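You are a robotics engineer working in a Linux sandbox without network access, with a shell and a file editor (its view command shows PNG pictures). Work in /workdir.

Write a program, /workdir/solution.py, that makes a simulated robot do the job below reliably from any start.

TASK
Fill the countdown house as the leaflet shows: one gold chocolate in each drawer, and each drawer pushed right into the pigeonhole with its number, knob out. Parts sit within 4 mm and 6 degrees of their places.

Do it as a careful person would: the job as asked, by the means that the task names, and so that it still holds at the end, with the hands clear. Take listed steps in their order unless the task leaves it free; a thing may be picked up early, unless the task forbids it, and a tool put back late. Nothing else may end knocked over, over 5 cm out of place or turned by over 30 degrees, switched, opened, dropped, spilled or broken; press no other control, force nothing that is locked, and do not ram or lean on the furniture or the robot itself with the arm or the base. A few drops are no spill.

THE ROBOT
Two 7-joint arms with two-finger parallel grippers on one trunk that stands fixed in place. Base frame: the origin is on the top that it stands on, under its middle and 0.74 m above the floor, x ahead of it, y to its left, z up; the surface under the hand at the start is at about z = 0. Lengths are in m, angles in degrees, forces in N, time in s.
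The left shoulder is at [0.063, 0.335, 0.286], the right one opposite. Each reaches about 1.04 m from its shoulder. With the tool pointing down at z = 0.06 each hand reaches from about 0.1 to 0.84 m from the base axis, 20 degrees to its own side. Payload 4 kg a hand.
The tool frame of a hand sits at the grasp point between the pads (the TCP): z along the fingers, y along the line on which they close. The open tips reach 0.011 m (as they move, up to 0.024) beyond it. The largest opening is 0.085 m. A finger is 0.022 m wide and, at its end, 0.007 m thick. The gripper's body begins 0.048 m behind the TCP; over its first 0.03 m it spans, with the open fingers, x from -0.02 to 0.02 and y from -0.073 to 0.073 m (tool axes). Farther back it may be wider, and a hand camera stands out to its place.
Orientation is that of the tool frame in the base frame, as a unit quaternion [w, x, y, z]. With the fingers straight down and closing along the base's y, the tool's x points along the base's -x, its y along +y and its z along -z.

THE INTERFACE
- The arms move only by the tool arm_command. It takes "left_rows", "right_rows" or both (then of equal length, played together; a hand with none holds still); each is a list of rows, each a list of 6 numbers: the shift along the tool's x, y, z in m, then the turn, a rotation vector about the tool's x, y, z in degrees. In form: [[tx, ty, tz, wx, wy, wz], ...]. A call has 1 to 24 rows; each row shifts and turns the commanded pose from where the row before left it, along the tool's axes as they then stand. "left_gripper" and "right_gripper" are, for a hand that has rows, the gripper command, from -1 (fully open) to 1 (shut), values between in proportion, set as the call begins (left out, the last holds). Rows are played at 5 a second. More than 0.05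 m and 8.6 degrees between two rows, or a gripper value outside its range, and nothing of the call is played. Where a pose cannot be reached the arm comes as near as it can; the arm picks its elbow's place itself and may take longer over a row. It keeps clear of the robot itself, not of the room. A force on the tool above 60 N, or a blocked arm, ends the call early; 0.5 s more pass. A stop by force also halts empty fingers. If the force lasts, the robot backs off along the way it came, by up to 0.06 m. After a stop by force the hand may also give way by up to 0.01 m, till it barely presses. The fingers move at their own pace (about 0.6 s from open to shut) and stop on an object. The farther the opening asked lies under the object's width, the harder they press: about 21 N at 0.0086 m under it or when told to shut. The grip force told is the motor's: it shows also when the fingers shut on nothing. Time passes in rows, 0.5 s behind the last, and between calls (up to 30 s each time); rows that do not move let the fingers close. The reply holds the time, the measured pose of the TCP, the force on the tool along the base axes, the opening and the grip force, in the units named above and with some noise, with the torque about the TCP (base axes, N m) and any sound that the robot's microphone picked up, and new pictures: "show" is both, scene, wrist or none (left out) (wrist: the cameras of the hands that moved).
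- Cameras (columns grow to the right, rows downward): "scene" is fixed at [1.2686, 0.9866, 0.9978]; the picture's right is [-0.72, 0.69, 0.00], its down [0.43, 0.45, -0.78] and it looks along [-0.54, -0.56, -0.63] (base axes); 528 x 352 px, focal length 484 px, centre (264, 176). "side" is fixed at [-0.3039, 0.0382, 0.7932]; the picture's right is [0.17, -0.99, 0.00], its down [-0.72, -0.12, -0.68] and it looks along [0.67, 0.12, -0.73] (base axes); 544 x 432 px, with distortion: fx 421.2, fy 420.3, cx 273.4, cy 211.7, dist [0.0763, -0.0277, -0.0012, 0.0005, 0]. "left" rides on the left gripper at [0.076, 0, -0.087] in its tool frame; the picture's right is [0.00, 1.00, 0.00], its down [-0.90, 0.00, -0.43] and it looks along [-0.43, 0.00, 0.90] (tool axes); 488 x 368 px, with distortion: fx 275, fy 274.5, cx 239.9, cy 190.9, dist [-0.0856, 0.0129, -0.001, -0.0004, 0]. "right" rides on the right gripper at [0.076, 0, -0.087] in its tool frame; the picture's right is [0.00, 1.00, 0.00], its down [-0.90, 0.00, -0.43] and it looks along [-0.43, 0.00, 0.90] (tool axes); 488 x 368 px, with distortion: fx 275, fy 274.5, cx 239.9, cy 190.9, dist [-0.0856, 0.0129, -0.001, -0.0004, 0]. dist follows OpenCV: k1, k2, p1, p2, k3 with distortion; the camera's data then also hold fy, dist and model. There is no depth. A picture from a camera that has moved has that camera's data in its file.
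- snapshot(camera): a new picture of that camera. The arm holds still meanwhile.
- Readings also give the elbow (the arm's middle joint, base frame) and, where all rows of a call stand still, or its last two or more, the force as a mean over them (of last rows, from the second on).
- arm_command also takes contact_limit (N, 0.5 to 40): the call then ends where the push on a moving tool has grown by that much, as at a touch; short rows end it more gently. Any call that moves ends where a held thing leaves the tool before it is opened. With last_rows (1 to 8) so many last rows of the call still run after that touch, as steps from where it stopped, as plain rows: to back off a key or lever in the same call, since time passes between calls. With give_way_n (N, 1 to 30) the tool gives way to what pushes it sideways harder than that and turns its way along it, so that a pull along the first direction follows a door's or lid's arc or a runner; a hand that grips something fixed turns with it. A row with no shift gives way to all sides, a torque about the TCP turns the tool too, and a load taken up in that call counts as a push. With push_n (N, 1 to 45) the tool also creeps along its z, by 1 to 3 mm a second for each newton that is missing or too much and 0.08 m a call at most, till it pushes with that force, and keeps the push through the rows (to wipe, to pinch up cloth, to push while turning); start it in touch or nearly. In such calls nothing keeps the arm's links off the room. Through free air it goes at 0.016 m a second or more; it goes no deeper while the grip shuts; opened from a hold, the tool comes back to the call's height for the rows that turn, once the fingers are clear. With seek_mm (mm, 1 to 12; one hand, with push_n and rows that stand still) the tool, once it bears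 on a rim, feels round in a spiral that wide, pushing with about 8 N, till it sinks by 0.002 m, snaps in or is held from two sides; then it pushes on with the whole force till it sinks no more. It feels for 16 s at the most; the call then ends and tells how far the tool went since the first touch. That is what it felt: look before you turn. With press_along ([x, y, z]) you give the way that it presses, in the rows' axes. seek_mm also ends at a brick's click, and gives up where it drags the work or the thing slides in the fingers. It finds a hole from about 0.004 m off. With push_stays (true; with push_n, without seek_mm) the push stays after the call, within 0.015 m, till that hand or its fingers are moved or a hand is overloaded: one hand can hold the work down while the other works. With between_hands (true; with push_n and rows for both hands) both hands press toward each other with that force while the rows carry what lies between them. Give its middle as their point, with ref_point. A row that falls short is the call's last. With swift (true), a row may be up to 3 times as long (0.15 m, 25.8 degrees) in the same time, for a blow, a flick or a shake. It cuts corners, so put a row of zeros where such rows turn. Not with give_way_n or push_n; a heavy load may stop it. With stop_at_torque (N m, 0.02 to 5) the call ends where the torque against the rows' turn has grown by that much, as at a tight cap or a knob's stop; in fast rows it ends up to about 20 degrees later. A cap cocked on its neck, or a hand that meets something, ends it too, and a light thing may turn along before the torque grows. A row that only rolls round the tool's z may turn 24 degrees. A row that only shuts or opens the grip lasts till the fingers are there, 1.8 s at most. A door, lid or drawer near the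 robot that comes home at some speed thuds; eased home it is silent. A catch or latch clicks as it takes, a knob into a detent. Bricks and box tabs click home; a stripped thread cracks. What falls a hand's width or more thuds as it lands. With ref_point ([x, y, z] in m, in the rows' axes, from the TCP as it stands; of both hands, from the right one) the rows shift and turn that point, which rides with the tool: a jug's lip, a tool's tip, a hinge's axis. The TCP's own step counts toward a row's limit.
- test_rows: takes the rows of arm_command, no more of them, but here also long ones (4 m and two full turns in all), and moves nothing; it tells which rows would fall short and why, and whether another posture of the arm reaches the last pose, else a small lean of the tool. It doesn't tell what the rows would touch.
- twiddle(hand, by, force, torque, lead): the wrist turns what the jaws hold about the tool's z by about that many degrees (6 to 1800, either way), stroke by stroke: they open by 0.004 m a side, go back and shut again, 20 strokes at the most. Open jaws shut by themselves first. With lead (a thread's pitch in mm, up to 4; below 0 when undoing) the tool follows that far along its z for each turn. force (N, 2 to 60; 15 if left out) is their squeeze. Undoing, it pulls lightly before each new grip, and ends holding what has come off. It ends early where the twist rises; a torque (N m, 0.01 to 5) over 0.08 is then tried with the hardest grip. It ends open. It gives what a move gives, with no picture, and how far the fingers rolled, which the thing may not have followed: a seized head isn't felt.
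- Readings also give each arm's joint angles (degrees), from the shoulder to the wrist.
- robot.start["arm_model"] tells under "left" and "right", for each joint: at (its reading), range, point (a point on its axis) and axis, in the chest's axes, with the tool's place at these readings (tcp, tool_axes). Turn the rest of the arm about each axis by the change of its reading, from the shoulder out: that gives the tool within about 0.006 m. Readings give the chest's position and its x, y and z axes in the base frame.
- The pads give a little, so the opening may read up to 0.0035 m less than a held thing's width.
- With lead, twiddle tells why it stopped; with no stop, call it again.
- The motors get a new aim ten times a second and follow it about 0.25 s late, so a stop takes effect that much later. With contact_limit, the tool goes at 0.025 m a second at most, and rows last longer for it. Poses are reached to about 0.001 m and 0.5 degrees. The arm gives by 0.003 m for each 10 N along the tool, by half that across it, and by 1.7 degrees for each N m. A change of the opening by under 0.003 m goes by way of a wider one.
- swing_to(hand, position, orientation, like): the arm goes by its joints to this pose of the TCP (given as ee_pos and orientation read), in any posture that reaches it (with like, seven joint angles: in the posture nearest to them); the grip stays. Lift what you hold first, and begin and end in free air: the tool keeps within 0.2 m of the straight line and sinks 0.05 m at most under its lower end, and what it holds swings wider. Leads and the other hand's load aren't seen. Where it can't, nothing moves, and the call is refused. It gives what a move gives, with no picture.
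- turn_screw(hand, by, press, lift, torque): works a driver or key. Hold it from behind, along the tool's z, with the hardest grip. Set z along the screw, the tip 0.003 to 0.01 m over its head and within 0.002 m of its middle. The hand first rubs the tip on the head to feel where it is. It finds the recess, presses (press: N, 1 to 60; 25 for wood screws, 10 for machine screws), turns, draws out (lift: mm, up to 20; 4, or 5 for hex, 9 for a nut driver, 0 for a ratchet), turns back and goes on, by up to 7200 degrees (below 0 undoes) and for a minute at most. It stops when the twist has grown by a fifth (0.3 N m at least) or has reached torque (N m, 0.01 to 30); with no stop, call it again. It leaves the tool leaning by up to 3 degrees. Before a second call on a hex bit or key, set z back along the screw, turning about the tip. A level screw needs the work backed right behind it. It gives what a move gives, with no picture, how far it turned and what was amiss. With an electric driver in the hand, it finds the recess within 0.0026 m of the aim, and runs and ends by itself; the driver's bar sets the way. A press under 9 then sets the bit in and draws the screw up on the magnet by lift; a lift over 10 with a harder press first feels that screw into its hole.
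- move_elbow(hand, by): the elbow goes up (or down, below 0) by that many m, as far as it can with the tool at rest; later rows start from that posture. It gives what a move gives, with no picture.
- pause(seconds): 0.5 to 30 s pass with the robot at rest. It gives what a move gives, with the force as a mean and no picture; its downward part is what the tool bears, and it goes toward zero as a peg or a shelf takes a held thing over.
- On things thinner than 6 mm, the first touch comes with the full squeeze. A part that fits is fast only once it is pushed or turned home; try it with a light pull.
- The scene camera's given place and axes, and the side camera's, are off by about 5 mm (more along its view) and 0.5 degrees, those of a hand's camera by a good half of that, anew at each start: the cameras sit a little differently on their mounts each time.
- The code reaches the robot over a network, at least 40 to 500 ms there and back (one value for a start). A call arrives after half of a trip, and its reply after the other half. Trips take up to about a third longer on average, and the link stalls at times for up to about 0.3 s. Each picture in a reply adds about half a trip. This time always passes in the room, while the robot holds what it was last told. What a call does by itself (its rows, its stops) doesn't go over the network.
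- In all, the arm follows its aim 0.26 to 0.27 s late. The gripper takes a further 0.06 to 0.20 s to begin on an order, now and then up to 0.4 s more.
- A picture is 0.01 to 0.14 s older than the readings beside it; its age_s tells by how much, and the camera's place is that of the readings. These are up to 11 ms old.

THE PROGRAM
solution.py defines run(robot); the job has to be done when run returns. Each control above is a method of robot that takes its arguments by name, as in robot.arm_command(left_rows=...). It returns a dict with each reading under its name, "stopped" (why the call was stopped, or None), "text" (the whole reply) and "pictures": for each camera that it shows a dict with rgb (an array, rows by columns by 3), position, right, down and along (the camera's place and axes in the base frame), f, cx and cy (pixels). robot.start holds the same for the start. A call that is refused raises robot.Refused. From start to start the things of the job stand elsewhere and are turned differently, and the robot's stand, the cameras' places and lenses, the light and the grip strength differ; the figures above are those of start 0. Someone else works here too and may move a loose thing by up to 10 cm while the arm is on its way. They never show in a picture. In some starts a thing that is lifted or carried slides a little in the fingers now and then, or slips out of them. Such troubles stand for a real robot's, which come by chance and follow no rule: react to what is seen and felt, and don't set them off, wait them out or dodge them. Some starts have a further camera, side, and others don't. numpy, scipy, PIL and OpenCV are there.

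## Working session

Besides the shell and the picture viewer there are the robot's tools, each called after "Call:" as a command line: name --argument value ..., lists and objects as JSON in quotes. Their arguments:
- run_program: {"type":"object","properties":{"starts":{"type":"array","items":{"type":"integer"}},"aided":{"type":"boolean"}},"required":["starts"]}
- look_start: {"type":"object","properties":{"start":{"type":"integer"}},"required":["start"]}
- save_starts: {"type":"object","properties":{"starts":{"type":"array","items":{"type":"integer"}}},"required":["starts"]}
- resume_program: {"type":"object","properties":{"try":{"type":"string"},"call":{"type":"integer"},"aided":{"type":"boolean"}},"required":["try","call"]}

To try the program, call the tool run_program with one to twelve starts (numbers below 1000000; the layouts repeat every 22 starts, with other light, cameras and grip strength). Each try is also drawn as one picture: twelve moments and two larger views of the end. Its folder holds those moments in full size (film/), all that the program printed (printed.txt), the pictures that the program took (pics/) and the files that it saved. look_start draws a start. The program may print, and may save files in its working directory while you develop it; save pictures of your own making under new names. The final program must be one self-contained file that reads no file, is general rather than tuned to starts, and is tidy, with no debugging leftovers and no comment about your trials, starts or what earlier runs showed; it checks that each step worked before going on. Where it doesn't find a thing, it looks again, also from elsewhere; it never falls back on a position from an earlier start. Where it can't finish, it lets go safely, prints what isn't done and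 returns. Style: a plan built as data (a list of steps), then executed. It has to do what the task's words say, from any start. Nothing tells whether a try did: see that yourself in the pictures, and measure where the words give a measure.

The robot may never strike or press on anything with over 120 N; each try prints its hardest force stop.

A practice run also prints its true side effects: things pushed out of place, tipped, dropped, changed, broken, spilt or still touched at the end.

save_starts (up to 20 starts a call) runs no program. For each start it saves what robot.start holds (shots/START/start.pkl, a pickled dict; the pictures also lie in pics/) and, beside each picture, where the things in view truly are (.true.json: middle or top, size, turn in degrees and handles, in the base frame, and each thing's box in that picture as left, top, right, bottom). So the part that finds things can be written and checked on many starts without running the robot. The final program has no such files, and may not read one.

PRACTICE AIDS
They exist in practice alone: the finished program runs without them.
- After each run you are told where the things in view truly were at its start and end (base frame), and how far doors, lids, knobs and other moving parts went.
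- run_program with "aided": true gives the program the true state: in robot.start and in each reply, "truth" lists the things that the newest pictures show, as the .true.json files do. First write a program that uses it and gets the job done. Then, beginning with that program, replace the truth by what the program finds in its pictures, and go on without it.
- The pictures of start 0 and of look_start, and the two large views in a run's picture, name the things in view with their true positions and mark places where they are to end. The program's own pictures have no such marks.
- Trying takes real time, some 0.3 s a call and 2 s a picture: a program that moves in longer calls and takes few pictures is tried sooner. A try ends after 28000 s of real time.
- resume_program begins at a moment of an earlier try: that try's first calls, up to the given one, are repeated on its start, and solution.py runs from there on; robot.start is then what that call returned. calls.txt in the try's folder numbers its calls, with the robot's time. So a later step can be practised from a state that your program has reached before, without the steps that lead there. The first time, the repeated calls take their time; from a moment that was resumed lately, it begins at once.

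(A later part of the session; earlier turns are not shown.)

```bash
cd /workdir && cat src/p1_geometry.py src/p2_things.py
```

```text
"""Fill the countdown house: a chocolate into each drawer, each drawer into its pigeonhole.

Lengths are in metres and angles in degrees. Poses are 4 x 4 matrices in the base frame.
The house and the drawers have x to the right, y away from their front and z up.
"""
import itertools
from collections import Counter
from contextlib import contextmanager, suppress
from dataclasses import dataclass, replace
from typing import Callable

import cv2
import numpy as np
from scipy.spatial.transform import Rotation

MM = 0.001
UP = np.array([0.0, 0.0, 1.0])
HANDS = ("left", "right")


# ---------------------------------------------------------------- geometry

def turn(x=0.0, y=0.0, z=0.0):
    """The pose that turns by a rotation vector."""
    pose = np.eye(4)
    pose[:3, :3] = cv2.Rodrigues(np.radians([x, y, z], dtype=float))[0]
    return pose


def shift(x=0.0, y=0.0, z=0.0):
    pose = np.eye(4)
    pose[:3, 3] = x, y, z
    return pose


def nudge(six):
    """The pose of a shift in millimetres and a turn in degrees."""
    return shift(*np.asarray(six[:3]) * MM) @ turn(*six[3:])


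def six_of(pose):
    return np.r_[pose[:3, 3] / MM, turn_between(np.eye(4), pose)]


def on_table(x, y, yaw):
    return shift(x, y) @ turn(z=yaw)


def inverse(pose):
    out = np.eye(4)
    out[:3, :3] = pose[:3, :3].T
    out[:3, 3] = -pose[:3, :3].T @ pose[:3, 3]
    return out


def apply(pose, points):
    return np.asarray(points) @ pose[:3, :3].T + pose[:3, 3]


def yaw_of(pose):
    return np.degrees(np.arctan2(pose[1, 0], pose[0, 0]))


def tilt_of(direction):
    """The angle between a direction and the vertical."""
    return np.degrees(np.arccos(np.clip(direction[2], -1, 1)))


def turn_between(a, b):
    """The rotation vector from pose a to pose b, in a's axes."""
    return Rotation.from_matrix(a[:3, :3].T @ b[:3, :3]).as_rotvec(degrees=True)


def apart(a, b):
    """Distance and angle between two poses."""
    return np.linalg.norm(a[:3, 3] - b[:3, 3]), np.linalg.norm(turn_between(a, b))


def blend(a, b, part):
    out = a @ turn(*turn_between(a, b) * part)
    out[:3, 3] = a[:3, 3] + (b[:3, 3] - a[:3, 3]) * part
    return out


def wrap(angle):
    return (angle + 180.0) % 360.0 - 180.0


def unit(vectors):
    return vectors / (np.linalg.norm(vectors, axis=-1, keepdims=True) + 1e-12)


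def raised(pose, height):
    return shift(z=height) @ pose


def spun(pose, middle, angle, axis=UP):
    """The pose turned about a line through its point `middle`."""
    pivot = apply(pose, middle)
    return shift(*pivot) @ turn(*axis * angle) @ shift(*-pivot) @ pose


def between(poses, stride=0.04, angle=8.0):
    """Poses in small steps along straight lines through these, without the first."""
    steps = []
    for a, b in zip(poses, poses[1:]):
        count = int(np.ceil(max(*np.divide(apart(a, b), (stride, angle)), 1e-6)))
        steps += [blend(a, b, (k + 1) / count) for k in range(count)]
    return steps


class Blocks:
    """Boxes, each with its pose and its half sizes."""

    def __init__(self, poses=np.zeros((0, 4, 4)), halves=np.zeros((0, 3))):
        self.poses, self.halves = poses, halves

    def __add__(self, other):
        return Blocks(np.vstack([self.poses, other.poses]), np.vstack([self.halves, other.halves]))

    def at(self, poses):
        """These boxes moved to a pose, or to each of several."""
        poses = np.reshape(poses, (-1, 1, 4, 4))
        return Blocks((poses @ self.poses).reshape(-1, 4, 4), np.tile(self.halves, (len(poses), 1)))

    def grown(self, margin):
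        return Blocks(self.poses, self.halves + margin)

    def corners(self):
        local = self.halves[:, None] * list(itertools.product((-1, 1), repeat=3))
        return local @ self.poses[:, :3, :3].transpose(0, 2, 1) + self.poses[:, None, :3, 3]

    def local(self, points):
        return (np.reshape(points, (1, -1, 3)) - self.poses[:, None, :3, 3]) @ self.poses[:, :3, :3]

    def contain(self, points):
        return (np.abs(self.local(points)) <= self.halves[:, None]).all(axis=2).any(axis=0)

    def hide(self, points, eye):
        """Which of the points lie behind or in a box, seen from `eye`."""
        start, half = self.local(eye), self.halves[:, None] - 0.1 * MM
        way = self.local(points) - start
        way[np.abs(way) < 1e-9] = 1e-9
        one, two = (-half - start) / way, (half - start) / way
        enter, leave = np.minimum(one, two).max(axis=2), np.maximum(one, two).min(axis=2)
        return ((enter < leave) & (enter < 1) & (leave > 0)).any(axis=0)

    def gap(self, other, far=0.03):
        """The least gap between these boxes and the others, up to `far`; below 0 they overlap."""
        over = np.abs(other.local(self.poses[:, :3, 3])) - other.halves[:, None]
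        j, i = np.nonzero(over.max(axis=2) < np.linalg.norm(self.halves, axis=1) + far)
        a, b = self.poses[i, :3, :3], other.poses[j, :3, :3]
        faces = [turned.transpose(0, 2, 1) for turned in (a, b)]
        crossed = np.cross(faces[0][:, :, None], faces[1][:, None]).reshape(-1, 9, 3)
        axes = unit(np.concatenate(faces + [crossed + 1e-6], axis=1))
        offset = (other.poses[j] - self.poses[i])[:, :3, 3:]
        gaps = (np.abs(axes @ offset) - np.abs(axes @ a) @ self.halves[i, :, None]
                - np.abs(axes @ b) @ other.halves[j, :, None])
        return gaps.max(axis=1).min(initial=far)


def boxes(*ranges, frame=np.eye(4)):
    """Blocks from their x, y and z ranges in millimetres, in the axes of `frame`."""
    ranges = np.array(ranges, float) * MM
    return Blocks(np.array([frame @ shift(*middle) for middle in ranges.mean(axis=2)]),
                  np.ptp(ranges, axis=2) / 2)


def rod(a, b, radius):
    """A square block round the line from a to b."""
    along = unit(np.subtract(b, a))
    across = unit(np.cross(along, (0.1, 0.9, 0.2)))
    pose = shift(*np.add(a, b) / 2)
    pose[:3, :3] = np.array([across, np.cross(along, across), along]).T
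    return Blocks(pose[None], np.array([[radius, radius, np.linalg.norm(np.subtract(b, a)) / 2]]))


NOTHING = Blocks()


# ---------------------------------------------------------------- the things

# The leaflet's order, which is that of the numbers on drawers and pigeonholes.
COLOURS = ("red", "orange", "yellow", "green", "teal", "blue", "purple", "pink")

# Ranges of: hue from, hue to, least and most saturation, least brightness.
PAINT = {
    "red": [(-6, 15, 0.36, 1, 0.10)], "orange": [(17, 38, 0.45, 1, 0.15)],
    "yellow": [(40, 66, 0.38, 1, 0.15)], "green": [(102, 138, 0.29, 1, 0.06)],
    "teal": [(155, 198, 0.27, 1, 0.06)], "blue": [(205, 240, 0.25, 1, 0.07)],
    "purple": [(250, 300, 0.20, 1, 0.06)],
    "pink": [(-36, -3, 0.15, 0.62, 0.22), (-40, -17, 0.3, 1, 0.10)],
    "gold": [(24, 54, 0.45, 1, 0.12)], "wood": [(24, 54, 0.22, 0.66, 0.18)],
    "navy": [(180, 250, 0.10, 1, 0.04)], "white": [(-180, 180, 0, 0.22, 0.50)],
    "table": [(66, 160, 0.10, 0.29, 0.20)],
}
TABLE_TINT = np.array([0.885, 1, 0.83], np.float32)     # the colours are balanced on the table


def chain(*corners):
    return list(zip(corners, corners[1:]))


def mirrored(edges):
    return list(edges) + [tuple((-x, y, z) for x, y, z in edge) for edge in edges]


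def grid(xs, ys, zs, frame=np.eye(4)):
    return apply(frame, np.array(list(itertools.product(xs, ys, zs)), float) * MM)


class Shape:
    """A thing's blocks, points along its edges, and points of known paint on its surface."""

    def __init__(self, blocks, middle, edges, spacing, painted):
        self.blocks, self.painted, self.middle = blocks, painted, np.array(middle) * MM
        points, ways = [], []
        for a, b in np.array(edges, float) * MM:
            count = max(1, int(np.linalg.norm(b - a) / (spacing * MM)))
            points += [a + (b - a) * (k + 1) / (count + 1) for k in range(count)]
            ways += [unit(b - a)] * count
        self.points, self.ways = np.array(points), np.array(ways)

    def edges(self, eye):
        """The edge points that show from `eye`, and the directions of their edges."""
        seen = ~self.blocks.hide(self.points, eye)
        return self.points[seen], self.ways[seen]

    def paints(self, eye):
        return [(paint, points[~self.blocks.hide(points, eye)]) for paint, points in self.painted]

    def lowest(self, pose):
        return self.blocks.at(pose).corners()[..., 2].min()

    def resting(self, pose, floor=0.0):
        """The pose moved up or down till the thing touches the floor."""
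        return raised(pose, floor - self.lowest(pose))


class Chocolate(Shape):
    """A cylinder with a dome: its edges are its outline and the rim of its base."""

    PROFILE = np.array([(11.7, 0), (11.9, 11), (11.4, 12.6), (10.5, 14), (9.3, 15.5), (7.8, 17),
                        (6.1, 18.3), (4.3, 19.5), (1.8, 20.7)]) * MM        # radii and heights
    CIRCLE = np.array([turn(z=angle)[:3, 0] for angle in range(0, 360, 10)])

    def __init__(self):
        self.middle = np.array([0, 0, 10]) * MM
        self.painted = [("gold", self.CIRCLE[::3] * 8.5 * MM + self.middle)]
        self.blocks = sum((boxes(((-11.1, 11.1), (-4.6, 4.6), (0, 14)), frame=turn(z=a))
                           for a in range(0, 180, 45)), boxes(((-7, 7), (-7, 7), (14, 21))))

    def edges(self, eye):
        ray = unit(self.middle - eye)
        across = unit(np.cross(ray, (1.0, 0.01, 0.0)))
        outward = self.CIRCLE[:, :1] * across + self.CIRCLE[:, 1:2] * np.cross(ray, across)
        rings = unit(outward * (1, 1, 0))[:, None] * self.PROFILE[:, :1] + UP * self.PROFILE[:, 1:]
        outermost = (rings * outward[:, None]).sum(axis=2).argmax(axis=1)
        rim = self.CIRCLE[(self.CIRCLE @ ray < -0.2) & (ray[2] > 0.2)]
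        return (np.vstack([rings[np.arange(len(rings)), outermost], rim * self.PROFILE[0, 0]]),
                np.vstack([np.cross(ray, outward), np.cross(UP, rim)]))

    def paints(self, eye):
        return self.painted

    def lowest(self, pose):
        radii, heights = self.PROFILE.T
        return pose[2, 3] + (heights * pose[2, 2] - radii * np.hypot(*pose[2, :2])).min()

    def width_at(self, height):
        return 2 * np.interp(height, self.PROFILE[:, 1], self.PROFILE[:, 0])

    def height_at(self, width):
        return np.interp(width / 2, *self.PROFILE[:0:-1].T)


# A drawer's origin is the middle of its front's lower edge.
DRAWER_WIDTH, DRAWER_LENGTH, KNOB_WIDTH = 50 * MM, 57 * MM, 14 * MM
CHOCOLATE_PLACE = shift(0, 28.5 * MM, 3.5 * MM)


def drawer_shape(colour):
    out, inner, top, rim = 24.8, 22.2, 40.3, 36.4
    blocks = boxes(((-out, out), (0, 2.8), (0, top)), ((-out, out), (54.1, 56.9), (0, rim)),
                   ((-out, -inner), (0, 56.9), (0, rim)), ((inner, out), (0, 56.9), (0, rim)),
                   ((-out, out), (0, 56.9), (0, 3.2)), ((-6.5, 6.5), (-18, 0), (8.5, 21.5)))
    edges = [((-out, y, z), (out, y, z)) for y, z in ((0, top), (0, 0), (56.9, rim), (56.9, 0))]
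    edges += [((-inner, y, z), (inner, y, z)) for y, z in ((2.8, top), (54.1, rim), (54.1, 3.2))]
    edges += mirrored(chain((out, 5, rim), (out, 56.9, rim), (out, 56.9, 0), (out, 0, 0),
                            (out, 0, top)) + [((inner, 5, rim), (inner, 54.1, rim))])
    body = np.vstack([grid((-23.5, 23.5), (8, 22, 36, 50), (rim,)),
                      grid((-15, 0, 15), (1.5,), (top,)), grid((-15, 0, 15), (55.5,), (rim,)),
                      grid((-out, -inner, inner, out), (9, 29, 48), (9, 28)),
                      grid((-17, 17), (0, 2.8, 54.1, 56.9), (9, 28)),
                      grid((-17, 17), (9, 29, 48), (0,))])
    knob = np.vstack([grid((-3, 3), (-10, -14), (8.5, 21.5)), grid((-3, 3), (-18,), (12, 18)),
                      grid((-6.5, 6.5), (-10, -14), (12, 18))])
    return Shape(blocks, (0, 28.5, 19), edges, 5, [(colour, body), ("wood", knob)])


# The house's origin is the middle of its plinth's underside.
HOUSE_FRONT, HOLE_PITCH, HOLE_FLOORS, HOLE_HEIGHT = -50.5, 58, (85, 35), 45


def pigeonhole(colour):
    """Where a drawer sits in the house when it is right in."""
    row, column = divmod(COLOURS.index(colour), 4)
    return shift((column - 1.5) * HOLE_PITCH * MM, HOUSE_FRONT * MM, HOLE_FLOORS[row] * MM)


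def in_hole(hole, out, up=0.0):
    """A drawer that stands so many millimetres out of a pigeonhole and above its floor."""
    return hole @ shift(0, -out * MM, up * MM)


def protrusion(hole, drawer):
    return -(inverse(hole) @ drawer)[1, 3] / MM


def house_shape():
    front, back, ridge, slope, eaves = HOUSE_FRONT, 12.4, 216.7, 0.63, 131.2
    blocks = boxes(((-132.7, 132.7), (front - 0.5, 53.4), (0, 34.8)),
                   ((-118.5, 118.5), (front - 0.7, back), (80, 84.7)),
                   ((-118.5, 118.5), (front, back), (129.3, 135)),
                   ((-118.5, 118.5), (back - 5, back), (35, 135)),
                   ((-80, 80), (front, back), (135, 160)), ((-40, 40), (front, back), (160, 186)))
    edges, roof = [], []
    for wall in np.arange(-2, 3) * HOLE_PITCH:
        blocks += boxes(((wall - 2.8, wall + 2.8), (front, back), (35, 130)))
        edges += [((wall + side, front, z + 2), (wall + side, front, z + HOLE_HEIGHT))
                  for side in (-2.85, 2.85) for z in HOLE_FLOORS]
    for middle in (np.arange(4) - 1.5) * HOLE_PITCH:
        edges += [((middle - 27, front - y, z), (middle + 27, front - y, z))
                  for y, z in ((0.8, 80), (0.8, 84.7), (0, 129.3), (0, 135))]
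    for side in (-1, 1):
        frame = shift(z=ridge * MM) @ turn(y=side * np.degrees(np.arctan(slope)))
        blocks += boxes(((0, side * 155), (front - 3.3, back + 2), (-5, 0)), frame=frame)
        roof.append(grid(side * np.linspace(10, 145, 7), (front + 4, -19, back - 4), (0,), frame))
    low = ridge - eaves * slope
    edges += mirrored(chain((0, front - 3.3, ridge), (eaves, front - 3.3, low),
                            (eaves, back + 2, low), (0, back + 2, ridge))
                      + [((0, front - 3.3, ridge - 6), (128, front - 3.3, ridge - 6 - 128 * slope))]
                      + chain((0, front - 0.5, 0), (132.7, front - 0.5, 0), (132.7, front - 0.5, 34.8),
                              (132.7, 53.4, 34.8), (0, 53.4, 34.8)))
    wood = np.vstack([grid(np.linspace(-120, 120, 7), (front - 0.5, 53.4), (10, 25)),
                      grid(np.linspace(-120, 120, 7), (30, 45), (35,)),
                      grid((-133, 133), (-35, 0, 35), (10, 25)),
                      grid((-119, 119), (-35, 0), (55, 100))])
    gable = np.vstack([grid((-75, 75), (front,), (141, 150)), grid((-45, 45), (front,), (160,)),
                       grid((-20, 20), (front,), (183,))])
    return Shape(blocks, (0, -18, 100), edges, 9,
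                 [("red", np.vstack(roof)), ("wood", wood), ("navy", gable)])


def leaflet_shape():
    """A card that leans back on a foot; its origin is the middle of its lower edge."""
    lean = turn(x=-30)
    corners = grid((-210, 210), (0,), (0, 297), lean)[[0, 1, 3, 2, 0]] / MM
    margin = np.vstack([grid((-204, 204), (0,), np.linspace(15, 285, 10), lean),
                        grid(np.linspace(-190, 190, 10), (0,), (4, 292), lean)])
    plan = grid(np.linspace(105, 185, 5), (0,), (25, 35), lean)
    blocks = (boxes(((-210, 210), (0, 25), (12, 297)), frame=lean)
              + boxes(((-210, 210), (20, 184), (0, 25)), ((-210, 210), (90, 184), (0, 140))))
    return Shape(blocks, (0, 75, 130), chain(*corners), 15, [("white", margin), ("red", plan)])


TRAY_FLOOR = 4 * MM
CHOCOLATE = Chocolate()
SHAPES = {colour: drawer_shape(colour) for colour in COLOURS}
DRAWER = SHAPES["red"]
SHAPES.update(house=house_shape(), leaflet=leaflet_shape(), chocolate=CHOCOLATE)
# How things can come to lie after a fall.
UPRIGHT = [np.eye(4)]
TIPPED_DRAWER = [DRAWER.resting(pose) for pose in (turn(y=90), turn(y=-90), turn(x=-90), turn(x=184),
                                                   turn(x=131))]
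TIPPED_CHOCOLATE = [CHOCOLATE.resting(turn(x=angle)) for angle in (90, 126)]

# The hand, in its tool frame.
CAMERA = shift(0.076, 0, -0.0866) @ turn(y=-25.5) @ turn(z=90)
HAND_BODY = boxes(((-58, -30), (-24, 24), (-120, -79)), ((64, 100), (-17, 17), (-114, -80)),
                  ((30, 82), (-48, 48), (-170, -138)), ((-38, 38), (-38, 38), (-170, -92)))


def fingertip(opening):
    """How far the fingertips reach beyond the tool point."""
    return np.sqrt(0.057 ** 2 - (opening / 2 - 0.005) ** 2) - 0.0326


def fingers(opening):
    tip, pad = fingertip(opening) / MM, opening / 2 / MM
    ranges = [((-11, 11), (pad, pad + 7), (tip - 37, tip)),
              ((-7.5, 7.5), (pad + 7, pad + 13), (tip - 37, tip - 6)),
              ((-14, 14), (pad, pad + 17), (tip - 50, tip - 37)),
              ((-15, 15), (pad / 2, pad + 31), (tip - 62, tip - 43)),
              ((-18, 18), (0, pad / 2 + 52), (-56, -44)),
              ((-20, 20), (0, pad / 4 + 63), (-92, -56))]
    return boxes(*[(x, np.multiply(side, y), z) for x, y, z in ranges for side in (-1, 1)])
```

```bash
cd /workdir && cat src/p3_vision.py src/p4_world.py
```

```text
# ---------------------------------------------------------------- pictures

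def camera_pose(picture):
    pose = shift(*picture["position"])
    axes = np.array([picture["right"], picture["down"], picture["along"]], float).T
    pose[:3, :3] = Rotation.from_matrix(axes).as_matrix()
    return pose


class View:
    """A picture and its camera. `mount` corrects the camera's given place."""

    def __init__(self, picture, mount=np.eye(4), opening=None):
        self.given = camera_pose(picture)
        self.pose = self.given @ mount
        self.doubt = 0.008 if opening is None else 0.0      # a fixed camera is placed roughly
        self.focal = np.array([picture["f"], picture.get("fy", picture["f"])], float)
        self.centre = np.array([picture["cx"], picture["cy"]], float)
        self.lens = np.array(picture.get("dist", np.zeros(5)), float)
        self.image = cv2.GaussianBlur(np.asarray(picture["rgb"], np.float32), (0, 0), 0.6)
        self.hsv = cv2.cvtColor(self.image / 255, cv2.COLOR_RGB2HSV)
        table = self.image[self.matching("table")]
        if len(table) > 5000:
            tint = np.median(table, axis=0)
            self.hsv = cv2.cvtColor(self.image * (TABLE_TINT * tint[1] / tint / 255), cv2.COLOR_RGB2HSV)
        self.cache = {}
        clear = np.zeros(self.image.shape[:2], np.uint8)
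        clear[3:-3, 3:-3] = 1
        for corners in fingers(opening).corners() if opening is not None else ():
            pixels = self.pixels(apply(inverse(CAMERA @ mount), corners))
            outline = cv2.convexHull(pixels.round().astype(np.int32))
            cv2.fillConvexPoly(clear, outline, 0)
            cv2.polylines(clear, [outline], True, 0, 9)
        self.clear = clear.astype(np.float32)

    @property
    def eye(self):
        return self.pose[:3, 3]

    def pixels(self, points):
        """Project points given in the camera's axes."""
        flat = np.clip(points[..., :2] / np.maximum(points[..., 2:], 1e-3), -1.4, 1.4)
        x, y = flat[..., 0], flat[..., 1]
        k1, k2, p1, p2, k3 = self.lens
        r2 = x * x + y * y
        gain = 1 + r2 * (k1 + r2 * (k2 + r2 * k3))
        bent = np.stack([x * gain + 2 * p1 * x * y + p2 * (r2 + 2 * x * x),
                         y * gain + p1 * (r2 + 2 * y * y) + 2 * p2 * x * y], axis=-1)
        return bent * self.focal + self.centre

    def project(self, points):
        return self.pixels(apply(inverse(self.pose), points))

    def at_height(self, pixels, height):
        """Where the rays through these pixels meet a level plane."""
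        pixels = (np.reshape(pixels, (-1, 1, 2)) - self.centre) / self.focal
        flat = cv2.undistortPoints(pixels, np.eye(3), self.lens)[:, 0]
        rays = np.c_[flat, np.ones(len(flat))] @ self.pose[:3, :3].T
        return self.eye + rays * ((height - self.eye[2]) / np.minimum(rays[:, 2:], -1e-3))

    def scale(self, point):
        """Pixels per metre at a point."""
        return self.focal[0] / max(apply(inverse(self.pose), point)[2], 0.02)

    @staticmethod
    def read(image, pixels):
        columns = np.clip(np.rint(pixels[..., 0]), 0, image.shape[1] - 1).astype(int)
        rows = np.clip(np.rint(pixels[..., 1]), 0, image.shape[0] - 1).astype(int)
        return image[rows, columns]

    def shows(self, points, hiders=NOTHING):
        """Which of the points lie in the picture, clear of the fingers and of these blocks."""
        return (self.read(self.clear, self.project(points)) > 0) & ~hiders.hide(points, self.eye)

    def matching(self, name):
        hue, saturation, value = np.moveaxis(self.hsv, -1, 0)
        return np.any([((hue - low) % 360 <= high - low) & (value >= light)
                       & (saturation >= least) & (saturation <= most)
                       for low, high, least, most, light in PAINT[name]], axis=0)

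    def paint(self, name):
        if name not in self.cache:
            allowed = self.clear - self.paint("table") if name == "white" else self.clear
            self.cache[name] = allowed * self.matching(name)
        return self.cache[name]

    def patches(self, name, height):
        """Outline, middle and area of each patch of a paint, taken to lie at this height."""
        mask = cv2.morphologyEx(self.paint(name), cv2.MORPH_CLOSE, np.ones((3, 3))).astype(np.uint8)
        for outline in cv2.findContours(mask, cv2.RETR_EXTERNAL, cv2.CHAIN_APPROX_SIMPLE)[0]:
            moments = cv2.moments(cv2.convexHull(outline))
            if moments["m00"] >= 12:
                pixel = np.array([moments["m10"], moments["m01"]]) / moments["m00"]
                middle = self.at_height(pixel, height)[0]
                if np.linalg.norm(middle[:2]) < 1.15:
                    yield outline, middle, cv2.contourArea(outline) / self.scale(middle) ** 2

    def blobs(self, name, height, least, most):
        """Middles of the patches of a paint with an area in this range, largest first."""
        found = [(area, middle) for _, middle, area in self.patches(name, height) if least <= area <= most]
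        return [middle for _, middle in sorted(found, key=lambda blob: -blob[0])]

    def discs(self, name, height, least, most):
        """Middles of the round patches of a paint with a radius in this range, even where they touch."""
        mask, found = np.zeros(self.clear.shape, np.uint8), []
        for outline, _, area in self.patches(name, height):
            single = area < np.pi * most ** 2
            cv2.drawContours(mask, [cv2.convexHull(outline) if single else outline], 0, 1, cv2.FILLED)
        depth = cv2.GaussianBlur(cv2.distanceTransform(mask, cv2.DIST_L2, 5), (0, 0), 0.7)
        peaks = np.argwhere((depth > 1.5) & (depth >= cv2.dilate(depth, np.ones((5, 5)))))
        for row, column in sorted(peaks, key=lambda peak: -depth[tuple(peak)]):
            middle = self.at_height((column, row), height)[0]
            if (least <= (depth[row, column] + 0.5) / self.scale(middle) <= most
                    and all(np.linalg.norm(middle - other) > 2 * least for other in found)):
                found.append(middle)
        return found

    def edge_maps(self, blur):
        """How strong an edge is at each pixel, for eight directions of its normal."""
        level = max(0, int(round(2 * np.log2(max(blur, 0.7) / 0.7))))
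        if level not in self.cache:
            sigma = 0.7 * 2 ** (level / 2)
            smooth = cv2.GaussianBlur(np.sqrt(self.image + 10), (0, 0), sigma)
            gx, gy = (cv2.Sobel(smooth, cv2.CV_32F, *way) * np.float32((sigma + 0.5) / 8)
                      for way in ((1, 0), (0, 1)))
            xx, xy, yy = (np.einsum("ijk,ijk->ij", a, b) for a, b in ((gx, gx), (gx, gy), (gy, gy)))
            across = [np.sqrt(np.abs(xx * np.cos(a) ** 2 + xy * np.sin(2 * a) + yy * np.sin(a) ** 2),
                              dtype=np.float32) for a in np.arange(8) * np.pi / 8]
            maps = np.maximum(np.array(across) - np.roll(across, 4, axis=0), 0)
            self.cache[level] = maps / (maps + 0.8) * self.clear
        return self.cache[level]

    def edge_strengths(self, pixels, normals, blur):
        maps = self.edge_maps(blur)
        way = np.rint(np.arctan2(normals[:, 1], normals[:, 0]) / np.pi * 8).astype(int) % 8
        pixels = np.clip(np.rint(pixels), 0, (maps.shape[2] - 1, maps.shape[1] - 1)).astype(int)
        return maps[way, pixels[..., 1], pixels[..., 0]]

    def normals(self, points, ways):
        pixels = self.project(points)
        along = unit(self.project(points + ways * MM) - pixels)
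        return pixels, along[:, ::-1] * (1, -1)

    def nearest_edges(self, pixels, normals, reach):
        """The offset along each normal to a strong edge close by, and that edge's strength."""
        offsets = np.arange(-reach - 1, reach + 1.01, 0.25)
        profile = 0
        for aside in (-1.5, 0, 1.5):
            line = (pixels + normals[:, ::-1] * (aside, -aside))[:, None]
            line = (line + normals[:, None] * offsets[:, None]).astype(np.float32)
            profile = profile + cv2.remap(self.image, line[..., 0], line[..., 1], cv2.INTER_CUBIC,
                                          borderMode=cv2.BORDER_REPLICATE) / 3
        slope = np.linalg.norm(profile[:, 4:] - profile[:, :-4], axis=-1)
        before, here, after, offsets = slope[:, :-2], slope[:, 1:-1], slope[:, 2:], offsets[3:-3]
        merit = ((here >= before) & (here > after)) * here * np.exp(-(offsets / reach) ** 2)
        best = np.arange(len(merit)), merit.argmax(axis=1)
        bend = np.minimum(before[best] - 2 * here[best] + after[best], -1e-6)
        found = offsets[best[1]] + 0.125 * np.clip((before[best] - after[best]) / bend, -1, 1)
        return found, here[best] * (merit[best] > 0)


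# ---------------------------------------------------------------- fitting shapes to pictures

LEVEL = (20, 20, 0, 0, 0, 20)       # how freely a pose may change, in mm and degrees
FREE = (20, 20, 20, 20, 20, 20)
FAINT = 4.0                         # the weakest edge that counts, in grey levels per pixel


class Sighting:
    """A shape's edge points at a pose, paired with the edges that a picture shows there."""

    def __init__(self, view, shape, pose, reach, hiders=NOTHING):
        points, ways = shape.edges(apply(inverse(pose), view.eye))
        seen = view.shows(apply(pose, points), hiders)
        self.view, self.points, self.share = view, points[seen], seen.mean()
        self.pixels = self.normals = np.zeros((0, 2))
        self.offsets = self.weights = np.zeros(0)
        if seen.any():
            self.pixels, self.normals = view.normals(apply(pose, self.points),
                                                     ways[seen] @ pose[:3, :3].T)
            self.offsets, strength = view.nearest_edges(self.pixels, self.normals, reach)
            self.weights = (strength > FAINT) * np.minimum(strength / 20, 1)

    def misfit(self, pose, camera):
        pixels = self.view.pixels(apply(inverse(camera) @ pose, self.points))
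        return (((pixels - self.pixels) * self.normals).sum(axis=1) - self.offsets) * self.weights

    def support(self):
        """The share of the edge points in sight that have an edge right at them."""
        return ((np.abs(self.offsets) < 1.0) & (self.weights > 0)).sum() / max(len(self.points), 8)


def solve(misfit, values, freedom):
    """Robust least squares; `freedom` tells how far from zero each value is likely to be."""
    values, freedom = np.array(values, float), np.array(freedom, float)
    free = np.flatnonzero(freedom)
    errors = misfit(values)
    slopes = np.array([(misfit(values + step) - errors) / 0.01
                       for step in np.eye(len(values))[free] * 0.01]).T
    prior, change = 1 / freedom[free] ** 2, np.zeros(len(free))
    for width in (3.0, 1.5, 0.8, 0.5, 0.5):
        weighted = slopes.T / (1 + ((errors + slopes @ change) / width) ** 2)
        change = -np.linalg.solve(weighted @ slopes + np.diag(prior),
                                  weighted @ errors + prior * values[free])
    values[free] += change
    return values


def refine(view, shape, pose, hiders=NOTHING, freedom=LEVEL, pivot=None, guess=None):
    """Move a pose, in the axes of `pivot`, till the shape's edges lie on those of the picture."""
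    pivot = shift(*pose[:3, 3]) if pivot is None else pivot

    def moved(six):
        return pivot @ nudge(six) @ inverse(pivot) @ pose

    six = np.zeros(6) if guess is None else six_of(inverse(pivot) @ guess @ inverse(pose) @ pivot)
    for reach in (3, 2, 1.5, 1.5):
        sighting = Sighting(view, shape, moved(six), reach, hiders)
        if len(sighting.points) < 8:
            break
        six = solve(lambda values: sighting.misfit(moved(values), view.pose), six, freedom)
    return moved(six)


def paint_counts(view, shape, pose, moves, hiders=NOTHING):
    """For each paint of a shape and each move of it, how many points have it and how many show."""
    counts = []
    for name, points in shape.paints(apply(inverse(pose), view.eye)):
        points = apply(pose, points)
        pixels = view.project(points[~hiders.hide(points, view.eye)] + moves[:, None])
        counts.append([view.read(image, pixels).sum(axis=1) for image in (view.paint(name), view.clear)])
    return np.swapaxes(counts, 0, 1)


def paint_merit(hits, seen):
    shares = (hits + 1) / (seen + 2.5)
    return 0.7 * shares[0] + 0.3 * shares[1:].sum(axis=0)


def best_move(view, shape, pose, step, count, hiders=NOTHING, plane=np.eye(4), paint=1.4):
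    """Slide a pose over a grid in the x and y of `plane`; the best score and the pose that has it."""
    moves = grid(*[np.arange(-count, count + 1) * step / MM] * 2, (0,)) @ plane[:3, :3].T
    points, ways = shape.edges(apply(inverse(pose), view.eye))
    thin = max(1, len(points) // 70)
    points, ways = apply(pose, points[::thin]), ways[::thin] @ pose[:3, :3].T
    strengths = view.edge_strengths(view.project(points + moves[:, None]), view.normals(points, ways)[1],
                                    0.45 * step * view.scale(pose[:3, 3]))
    scores = (2 * strengths.mean(axis=1)
              + paint * paint_merit(*paint_counts(view, shape, pose, moves, hiders)))
    return scores.max(), shift(*moves[scores.argmax()]) @ pose


class Find:
    """A pose of a shape, and how well a picture bears it out."""

    def __init__(self, view, shape, pose, hiders=NOTHING):
        sighting = Sighting(view, shape, pose, 1.5, hiders)
        self.pose, self.share, self.support = pose, sighting.share, sighting.support()
        hits, seen = paint_counts(view, shape, pose, np.zeros((1, 3)), hiders)[..., 0]
        self.paint = hits.sum() / max(seen.sum(), 4)
        self.merit = self.support + paint_merit(hits, seen)

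    def holds(self, support=0.65, share=0.6):
        return self.support >= support and self.share >= share and self.paint >= 0.55


def search(view, shape, poses, step, count, spin, hiders=NOTHING, keep=4):
    """The best find near any of these poses, which lie `spin` degrees apart."""
    rough = sorted((best_move(view, shape, pose, step, count, hiders) for pose in poses),
                   key=lambda tried: -tried[0])
    kept = []
    for _, pose in rough:
        if len(kept) < keep and all(apart(pose, other)[1] > 2.5 * spin for other in kept):
            kept.append(pose)
    finds = []
    for pose in kept:
        for part in (0.4, 0.16):
            pose = max((best_move(view, shape, spun(pose, shape.middle, k * part * spin), part * step,
                                  2, hiders) for k in (-1, 0, 1)), key=lambda tried: tried[0])[1]
        finds.append(Find(view, shape, refine(view, shape, pose, hiders), hiders))
    return max(finds, key=lambda find: find.merit)


def all_round(place, middle, spin, rest=np.eye(4)):
    """Poses that put the point `middle` of a thing resting so over a place, at every yaw."""
    x, y, _ = apply(rest, middle)
    return [on_table(*place[:2], yaw) @ shift(-x, -y) @ rest for yaw in range(0, 360, spin)]


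def best_of(finds, *limits):
    finds = [find for find in finds if find.holds(*limits)]
    return max(finds, key=lambda find: find.merit) if finds else None


# The height and area of a large thing's red patch, and the point of the thing below it.
LANDMARKS = {"house": (0.17, 0.0035, 0.05, (0, -0.018, 0)),
             "leaflet": (0.03, 0.0008, 0.008, (0.145, 0.018, 0))}


def find_landmark(view, name, hiders=NOTHING):
    height, least, most, middle = LANDMARKS[name]
    finds = [search(view, SHAPES[name], all_round(place, middle, 6), 0.011, 6, 6, hiders)
             for place in view.blobs("red", height, least, most)[:4]]
    return best_of(finds, 0.5, 0.45)


def find_drawer(view, colour, rests, hiders):
    finds = [search(view, SHAPES[colour], all_round(place, DRAWER.middle, 10, rest), 0.004, 3, 10, hiders)
             for place in view.blobs(colour, 0.024, 0.0005, 0.008)[:3]
             if not hiders.hide(place, view.eye)[0] for rest in rests]
    return best_of(finds)


def find_again(view, name, pose, hiders=NOTHING, turns=(0,)):
    """The best find close to where a thing was last seen."""
    step, spin = (0.004, 8) if name in COLOURS else (0.008, 3)
    poses = [spun(pose, SHAPES[name].middle, angle + k * spin) for angle in turns for k in (-1, 0, 1)]
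    return search(view, SHAPES[name], poses, step, 4, spin, hiders, len(turns))


def find_held(view, shape, pose, tool):
    """A thing in the fingers, which may have slid and turned a little between the pads."""
    pads = tool @ shift(z=0.015) @ turn(x=90)
    freedom, angles = (4, 4, 2, 3, 3, 6), range(-12, 13, 3)
    if shape is CHOCOLATE:
        freedom, angles = (2.5, 2.5, 1, 0, 0, 0), (0,)
    rough = sorted((best_move(view, shape, pads @ turn(z=angle) @ inverse(pads) @ pose, 0.0015, 4,
                              plane=pads, paint=0) for angle in angles), key=lambda tried: -tried[0])
    finds = [Find(view, shape, refine(view, shape, pose, NOTHING, freedom, pads, guess))
             for guess in [pose] + [guess for _, guess in rough[:4]]]
    return max(finds, key=lambda find: find.support - np.dot(apart(find.pose, pose), (8, 0.004)))


def find_chocolate(view, place, hiders):
    """The chocolate over a place: upright, unless a close picture fits it far better lying."""
    pose = best_move(view, CHOCOLATE, shift(*place), 0.0015, 4, hiders)[1]
    finds = [Find(view, CHOCOLATE, refine(view, CHOCOLATE, pose, hiders, (20, 20, 0, 0, 0, 0)), hiders)]
    if finds[0].support < 0.88 and finds[0].share > 0.9 and view.scale(place) > 1100:
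        finds += [search(view, CHOCOLATE, all_round(place, CHOCOLATE.middle, 20, raised(rest, place[2])),
                         0.0015, 3, 20, hiders, 3) for rest in TIPPED_CHOCOLATE]
    return max(finds, key=lambda find: find.support + 0.1 * (find is finds[0]))


class Contents:
    """What a picture shows in a drawer: a chocolate glints, and its outline tells its place."""

    def __init__(self, view, drawer, hiders=NOTHING):
        window = view.clear.copy()
        for height in (35, 41):
            mouth = view.project(grid((-20.5, 20.5), (4.5, 52.5), (height,), drawer))[[0, 1, 3, 2]]
            window *= cv2.fillConvexPoly(np.zeros_like(window), mouth.round().astype(np.int32), 1)

        def shown(points):
            return view.read(window, view.project(points)) * ~hiders.hide(points, view.eye).reshape(
                points.shape[:-1])

        middle = drawer @ CHOCOLATE_PLACE
        moves = grid(np.arange(-10, 10.1), np.arange(-13, 13.1), (0,)) @ drawer[:3, :3].T
        domes = apply(middle, UP * 0.018) + moves
        self.share = shown(domes).mean()
        shade = np.log(view.image[..., 1] + 25)
        size = 2 * int(0.006 * view.scale(drawer[:3, 3])) + 1
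        glints = cv2.morphologyEx(shade, cv2.MORPH_TOPHAT, np.ones((size, size))) * window
        self.glint = glints.max()
        spot = view.at_height(cv2.minMaxLoc(glints)[3], domes[0, 2])
        moves = moves[np.argsort(np.linalg.norm(domes - spot, axis=1))[:200]]
        points, ways = CHOCOLATE.edges(apply(inverse(middle), view.eye))
        points = apply(middle, points)
        normals = view.normals(points, ways @ drawer[:3, :3].T)[1]
        seen = shown(points + moves[:, None])
        strengths = view.edge_strengths(view.project(points + moves[:, None]), normals, 0.7)
        scores = (strengths * seen).sum(axis=1) / (seen.sum(axis=1) + 4)
        self.outline = scores.max()
        self.pose = inverse(drawer) @ shift(*moves[scores >= 0.95 * scores.max()].mean(axis=0)) @ middle
        self.full = self.share > 0.6 and self.glint > 0.7 and self.outline > 0.26
        self.empty = self.share > 0.9 and self.glint < 0.5


def find_chocolates(view, hiders=NOTHING):
    """Poses of the loose chocolates in sight, on the tray or on the table."""
    poses = []
    for place in view.discs("gold", 0.014, 0.008, 0.015):
        around = view.project(grid((-20, 0, 20), (-20, 0, 20), (0,)) + place * (1, 1, 0))
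        white, table = (view.read(view.paint(name), around).sum() for name in ("white", "table"))
        if white + table >= 3 and not hiders.hide(place, view.eye)[0]:
            find = find_chocolate(view, np.r_[place[:2], TRAY_FLOOR * (white >= table)], hiders)
            if find.holds(0.6, 0.7):
                poses.append(find.pose)
    return poses


def find_protrusion(view, colour, house, hiders=NOTHING):
    """By how many millimetres a drawer stands out of its pigeonhole; None if it isn't seen there."""
    hole, hiders = house @ pigeonhole(colour), hiders + SHAPES["house"].blocks.at(house)
    finds = {out: Find(view, SHAPES[colour], in_hole(hole, out), hiders) for out in range(-1, 42)}
    out = max(finds, key=lambda out: finds[out].merit)
    return out if finds[out].holds(0.6, 0.1) else None


def calibrate(seen):
    """A hand camera's place on its mount, from (view, name, pose, hiders) of things on the table."""
    start = {name: pose for _, name, pose, _ in seen}
    views = list(dict.fromkeys(view for view, *_ in seen))
    freedom = (4, 4, 4, 0.4, 0.4, 0.4) + (1, 1, 1, 0.1, 0.1, 0.1) * len(views) + LEVEL * len(start)
    values = np.zeros(len(freedom))

    def placed(values):
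        mount, *moves = map(nudge, values.reshape(-1, 6))
        return ({view: view.given @ mount @ move for view, move in zip(views, moves)},
                {name: start[name] @ move for name, move in zip(start, moves[len(views):])})

    def misfit(values):
        cameras, poses = placed(values)
        return np.concatenate([sighting.misfit(poses[name], cameras[sighting.view])
                               for name, sighting in sightings])

    for _ in range(3):
        sightings = [(name, Sighting(view, SHAPES[name], pose, 1.5, hiders))
                     for view, name, pose, hiders in seen]
        values = solve(misfit, solve(misfit, values, freedom), freedom)
        cameras, poses = placed(values)
        for view in views:
            view.pose = cameras[view]
        seen = [(view, name, poses[name], hiders) for view, name, _, hiders in seen]
    return nudge(values[:6])


# ---------------------------------------------------------------- what is known of the table

TABLE = boxes(((-2000, 2000), (-2000, 2000), (-500, 0)))
CELL, CELLS, CORNER = 0.01, (130, 170), np.array([-0.2, -0.85])


def shape_of(name):
    return SHAPES[name.split()[0]]


def upright(pose):
    return pose[2, 2] > 0.98


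class World:
    """Where the things were last seen, and which parts of the table are bare."""

    def __init__(self):
        self.poses = {}             # of the things that stand on the table
        self.blur = {}              # how far off each of these poses may be
        self.filled = {}            # the chocolate's pose in each filled drawer
        self.housed = {}            # how many millimetres each drawer in the house stands out
        self.fallen = set()         # the drawers that may lie tipped
        self.numbers = itertools.count()
        self.bare = np.zeros(CELLS, bool)

    def chocolates(self):
        return [name for name in self.poses if name.startswith("chocolate")]

    def good_chocolates(self):
        return [name for name in self.chocolates() if upright(self.poses[name])]

    def off_centre(self, colour):
        """The chocolate's offset from the middle of its drawer, in the drawer's axes."""
        return (self.filled[colour] - CHOCOLATE_PLACE)[:3, 3]

    def forget(self, name):
        self.poses.pop(name, None)

    @contextmanager
    def supposing(self, name, pose):
        poses = self.poses
        self.poses = {**poses, name: pose}
        yield
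        self.poses = poses

    def hole(self, colour):
        return self.poses["house"] @ pigeonhole(colour)

    def solids(self, *spared):
        poses = dict(self.poses)
        if "house" in poses:
            poses.update({colour: in_hole(self.hole(colour), out) for colour, out in self.housed.items()})
        return sum((shape_of(name).blocks.at(pose) for name, pose in poses.items()
                    if name not in spared), NOTHING)

    def is_bare(self, points):
        cells = np.rint((points[:, :2] - CORNER) / CELL).astype(int)
        return self.bare[tuple(np.clip(cells, 0, np.subtract(CELLS, 1)).T)].all()

    def blur_of(self, view, pose):
        return max(view.doubt, 1 / view.scale(pose[:3, 3]))

    def note(self, name, pose, blur):
        """Take a pose unless a sharper picture has shown the thing at that same place."""
        if name in self.poses and blur > 1.5 * self.blur[name]:
            if np.linalg.norm(apply(pose - self.poses[name], shape_of(name).middle)) < 3 * blur + 3 * MM:
                return
        self.poses[name], self.blur[name] = pose, blur
        if upright(pose) and blur < 0.7 * MM:
            self.fallen.discard(name)

    def observe(self, view, hiders=NOTHING, held=None):
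        for name in ("house", "leaflet") + COLOURS:
            if name not in self.housed and name != held:
                self.follow(view, name, hiders + self.solids(name))
        for colour in COLOURS:
            if colour in self.poses and upright(self.poses[colour]):
                self.follow_contents(view, colour, hiders + self.solids(colour))
        self.follow_chocolates(view, hiders + self.solids(*self.chocolates()))
        cells = np.argwhere(np.ones(CELLS))
        points = np.c_[cells * CELL + CORNER, np.zeros(len(cells))]
        seen = np.flatnonzero(view.shows(points))
        seen = seen[~(hiders + self.solids()).grown(0.004 + view.doubt).hide(points[seen], view.eye)]
        if not view.doubt:
            self.bare.flat[seen] = view.read(view.paint("table"), view.project(points[seen]))

    def follow(self, view, name, hiders):
        """Bring a thing's pose up to date, or forget it where its place is seen to be empty."""
        known, share = self.poses.get(name), 0
        if known is not None:
            share = Sighting(view, SHAPES[name], known, 1.5, hiders).share
        if share >= 0.6 and upright(known):
            blur = self.blur_of(view, known)
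            turns = (0,)
            if blur < 0.8 * self.blur[name] and self.blur[name] > (1 if name in COLOURS else 4) * MM:
                turns = (0, 90, 180, 270) if name in COLOURS else (0, 180)
            find = find_again(view, name, known, hiders, turns)
            if find.holds(0.8 if name in self.fallen else 0.55, 0.55):
                return self.note(name, find.pose, blur)
        if name in COLOURS:
            find = find_drawer(view, name, UPRIGHT + TIPPED_DRAWER * (name in self.fallen), hiders)
        else:
            find = find_landmark(view, name, hiders) if known is None or share > 0.8 else None
        if find and (known is None or share > 0.8 or find.support > 0.75):
            self.note(name, find.pose, self.blur_of(view, find.pose))
        elif share > 0.8 and not view.doubt:
            self.forget(name)

    def follow_contents(self, view, colour, hiders):
        pose = self.poses[colour]
        if self.blur_of(view, pose) < 1.3 * MM and Find(view, SHAPES[colour], pose, hiders).holds():
            contents = Contents(view, pose, hiders)
            if contents.full and (contents.share > 0.95 or colour not in self.filled):
                self.filled[colour] = contents.pose
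            elif contents.empty:
                self.filled.pop(colour, None)

    def follow_chocolates(self, view, hiders):
        unseen = self.chocolates()
        for pose in find_chocolates(view, hiders):
            same = [name for name in unseen if apart(pose, self.poses[name])[0] < 0.021]
            name = same[0] if same else f"chocolate {next(self.numbers)}"
            unseen = [other for other in unseen if other != name]
            self.note(name, pose, self.blur_of(view, pose))
        for name in unseen if not view.doubt else ():
            find = Find(view, CHOCOLATE, self.poses[name], hiders)
            if find.share > 0.9 and find.paint < 0.4:
                self.forget(name)
```

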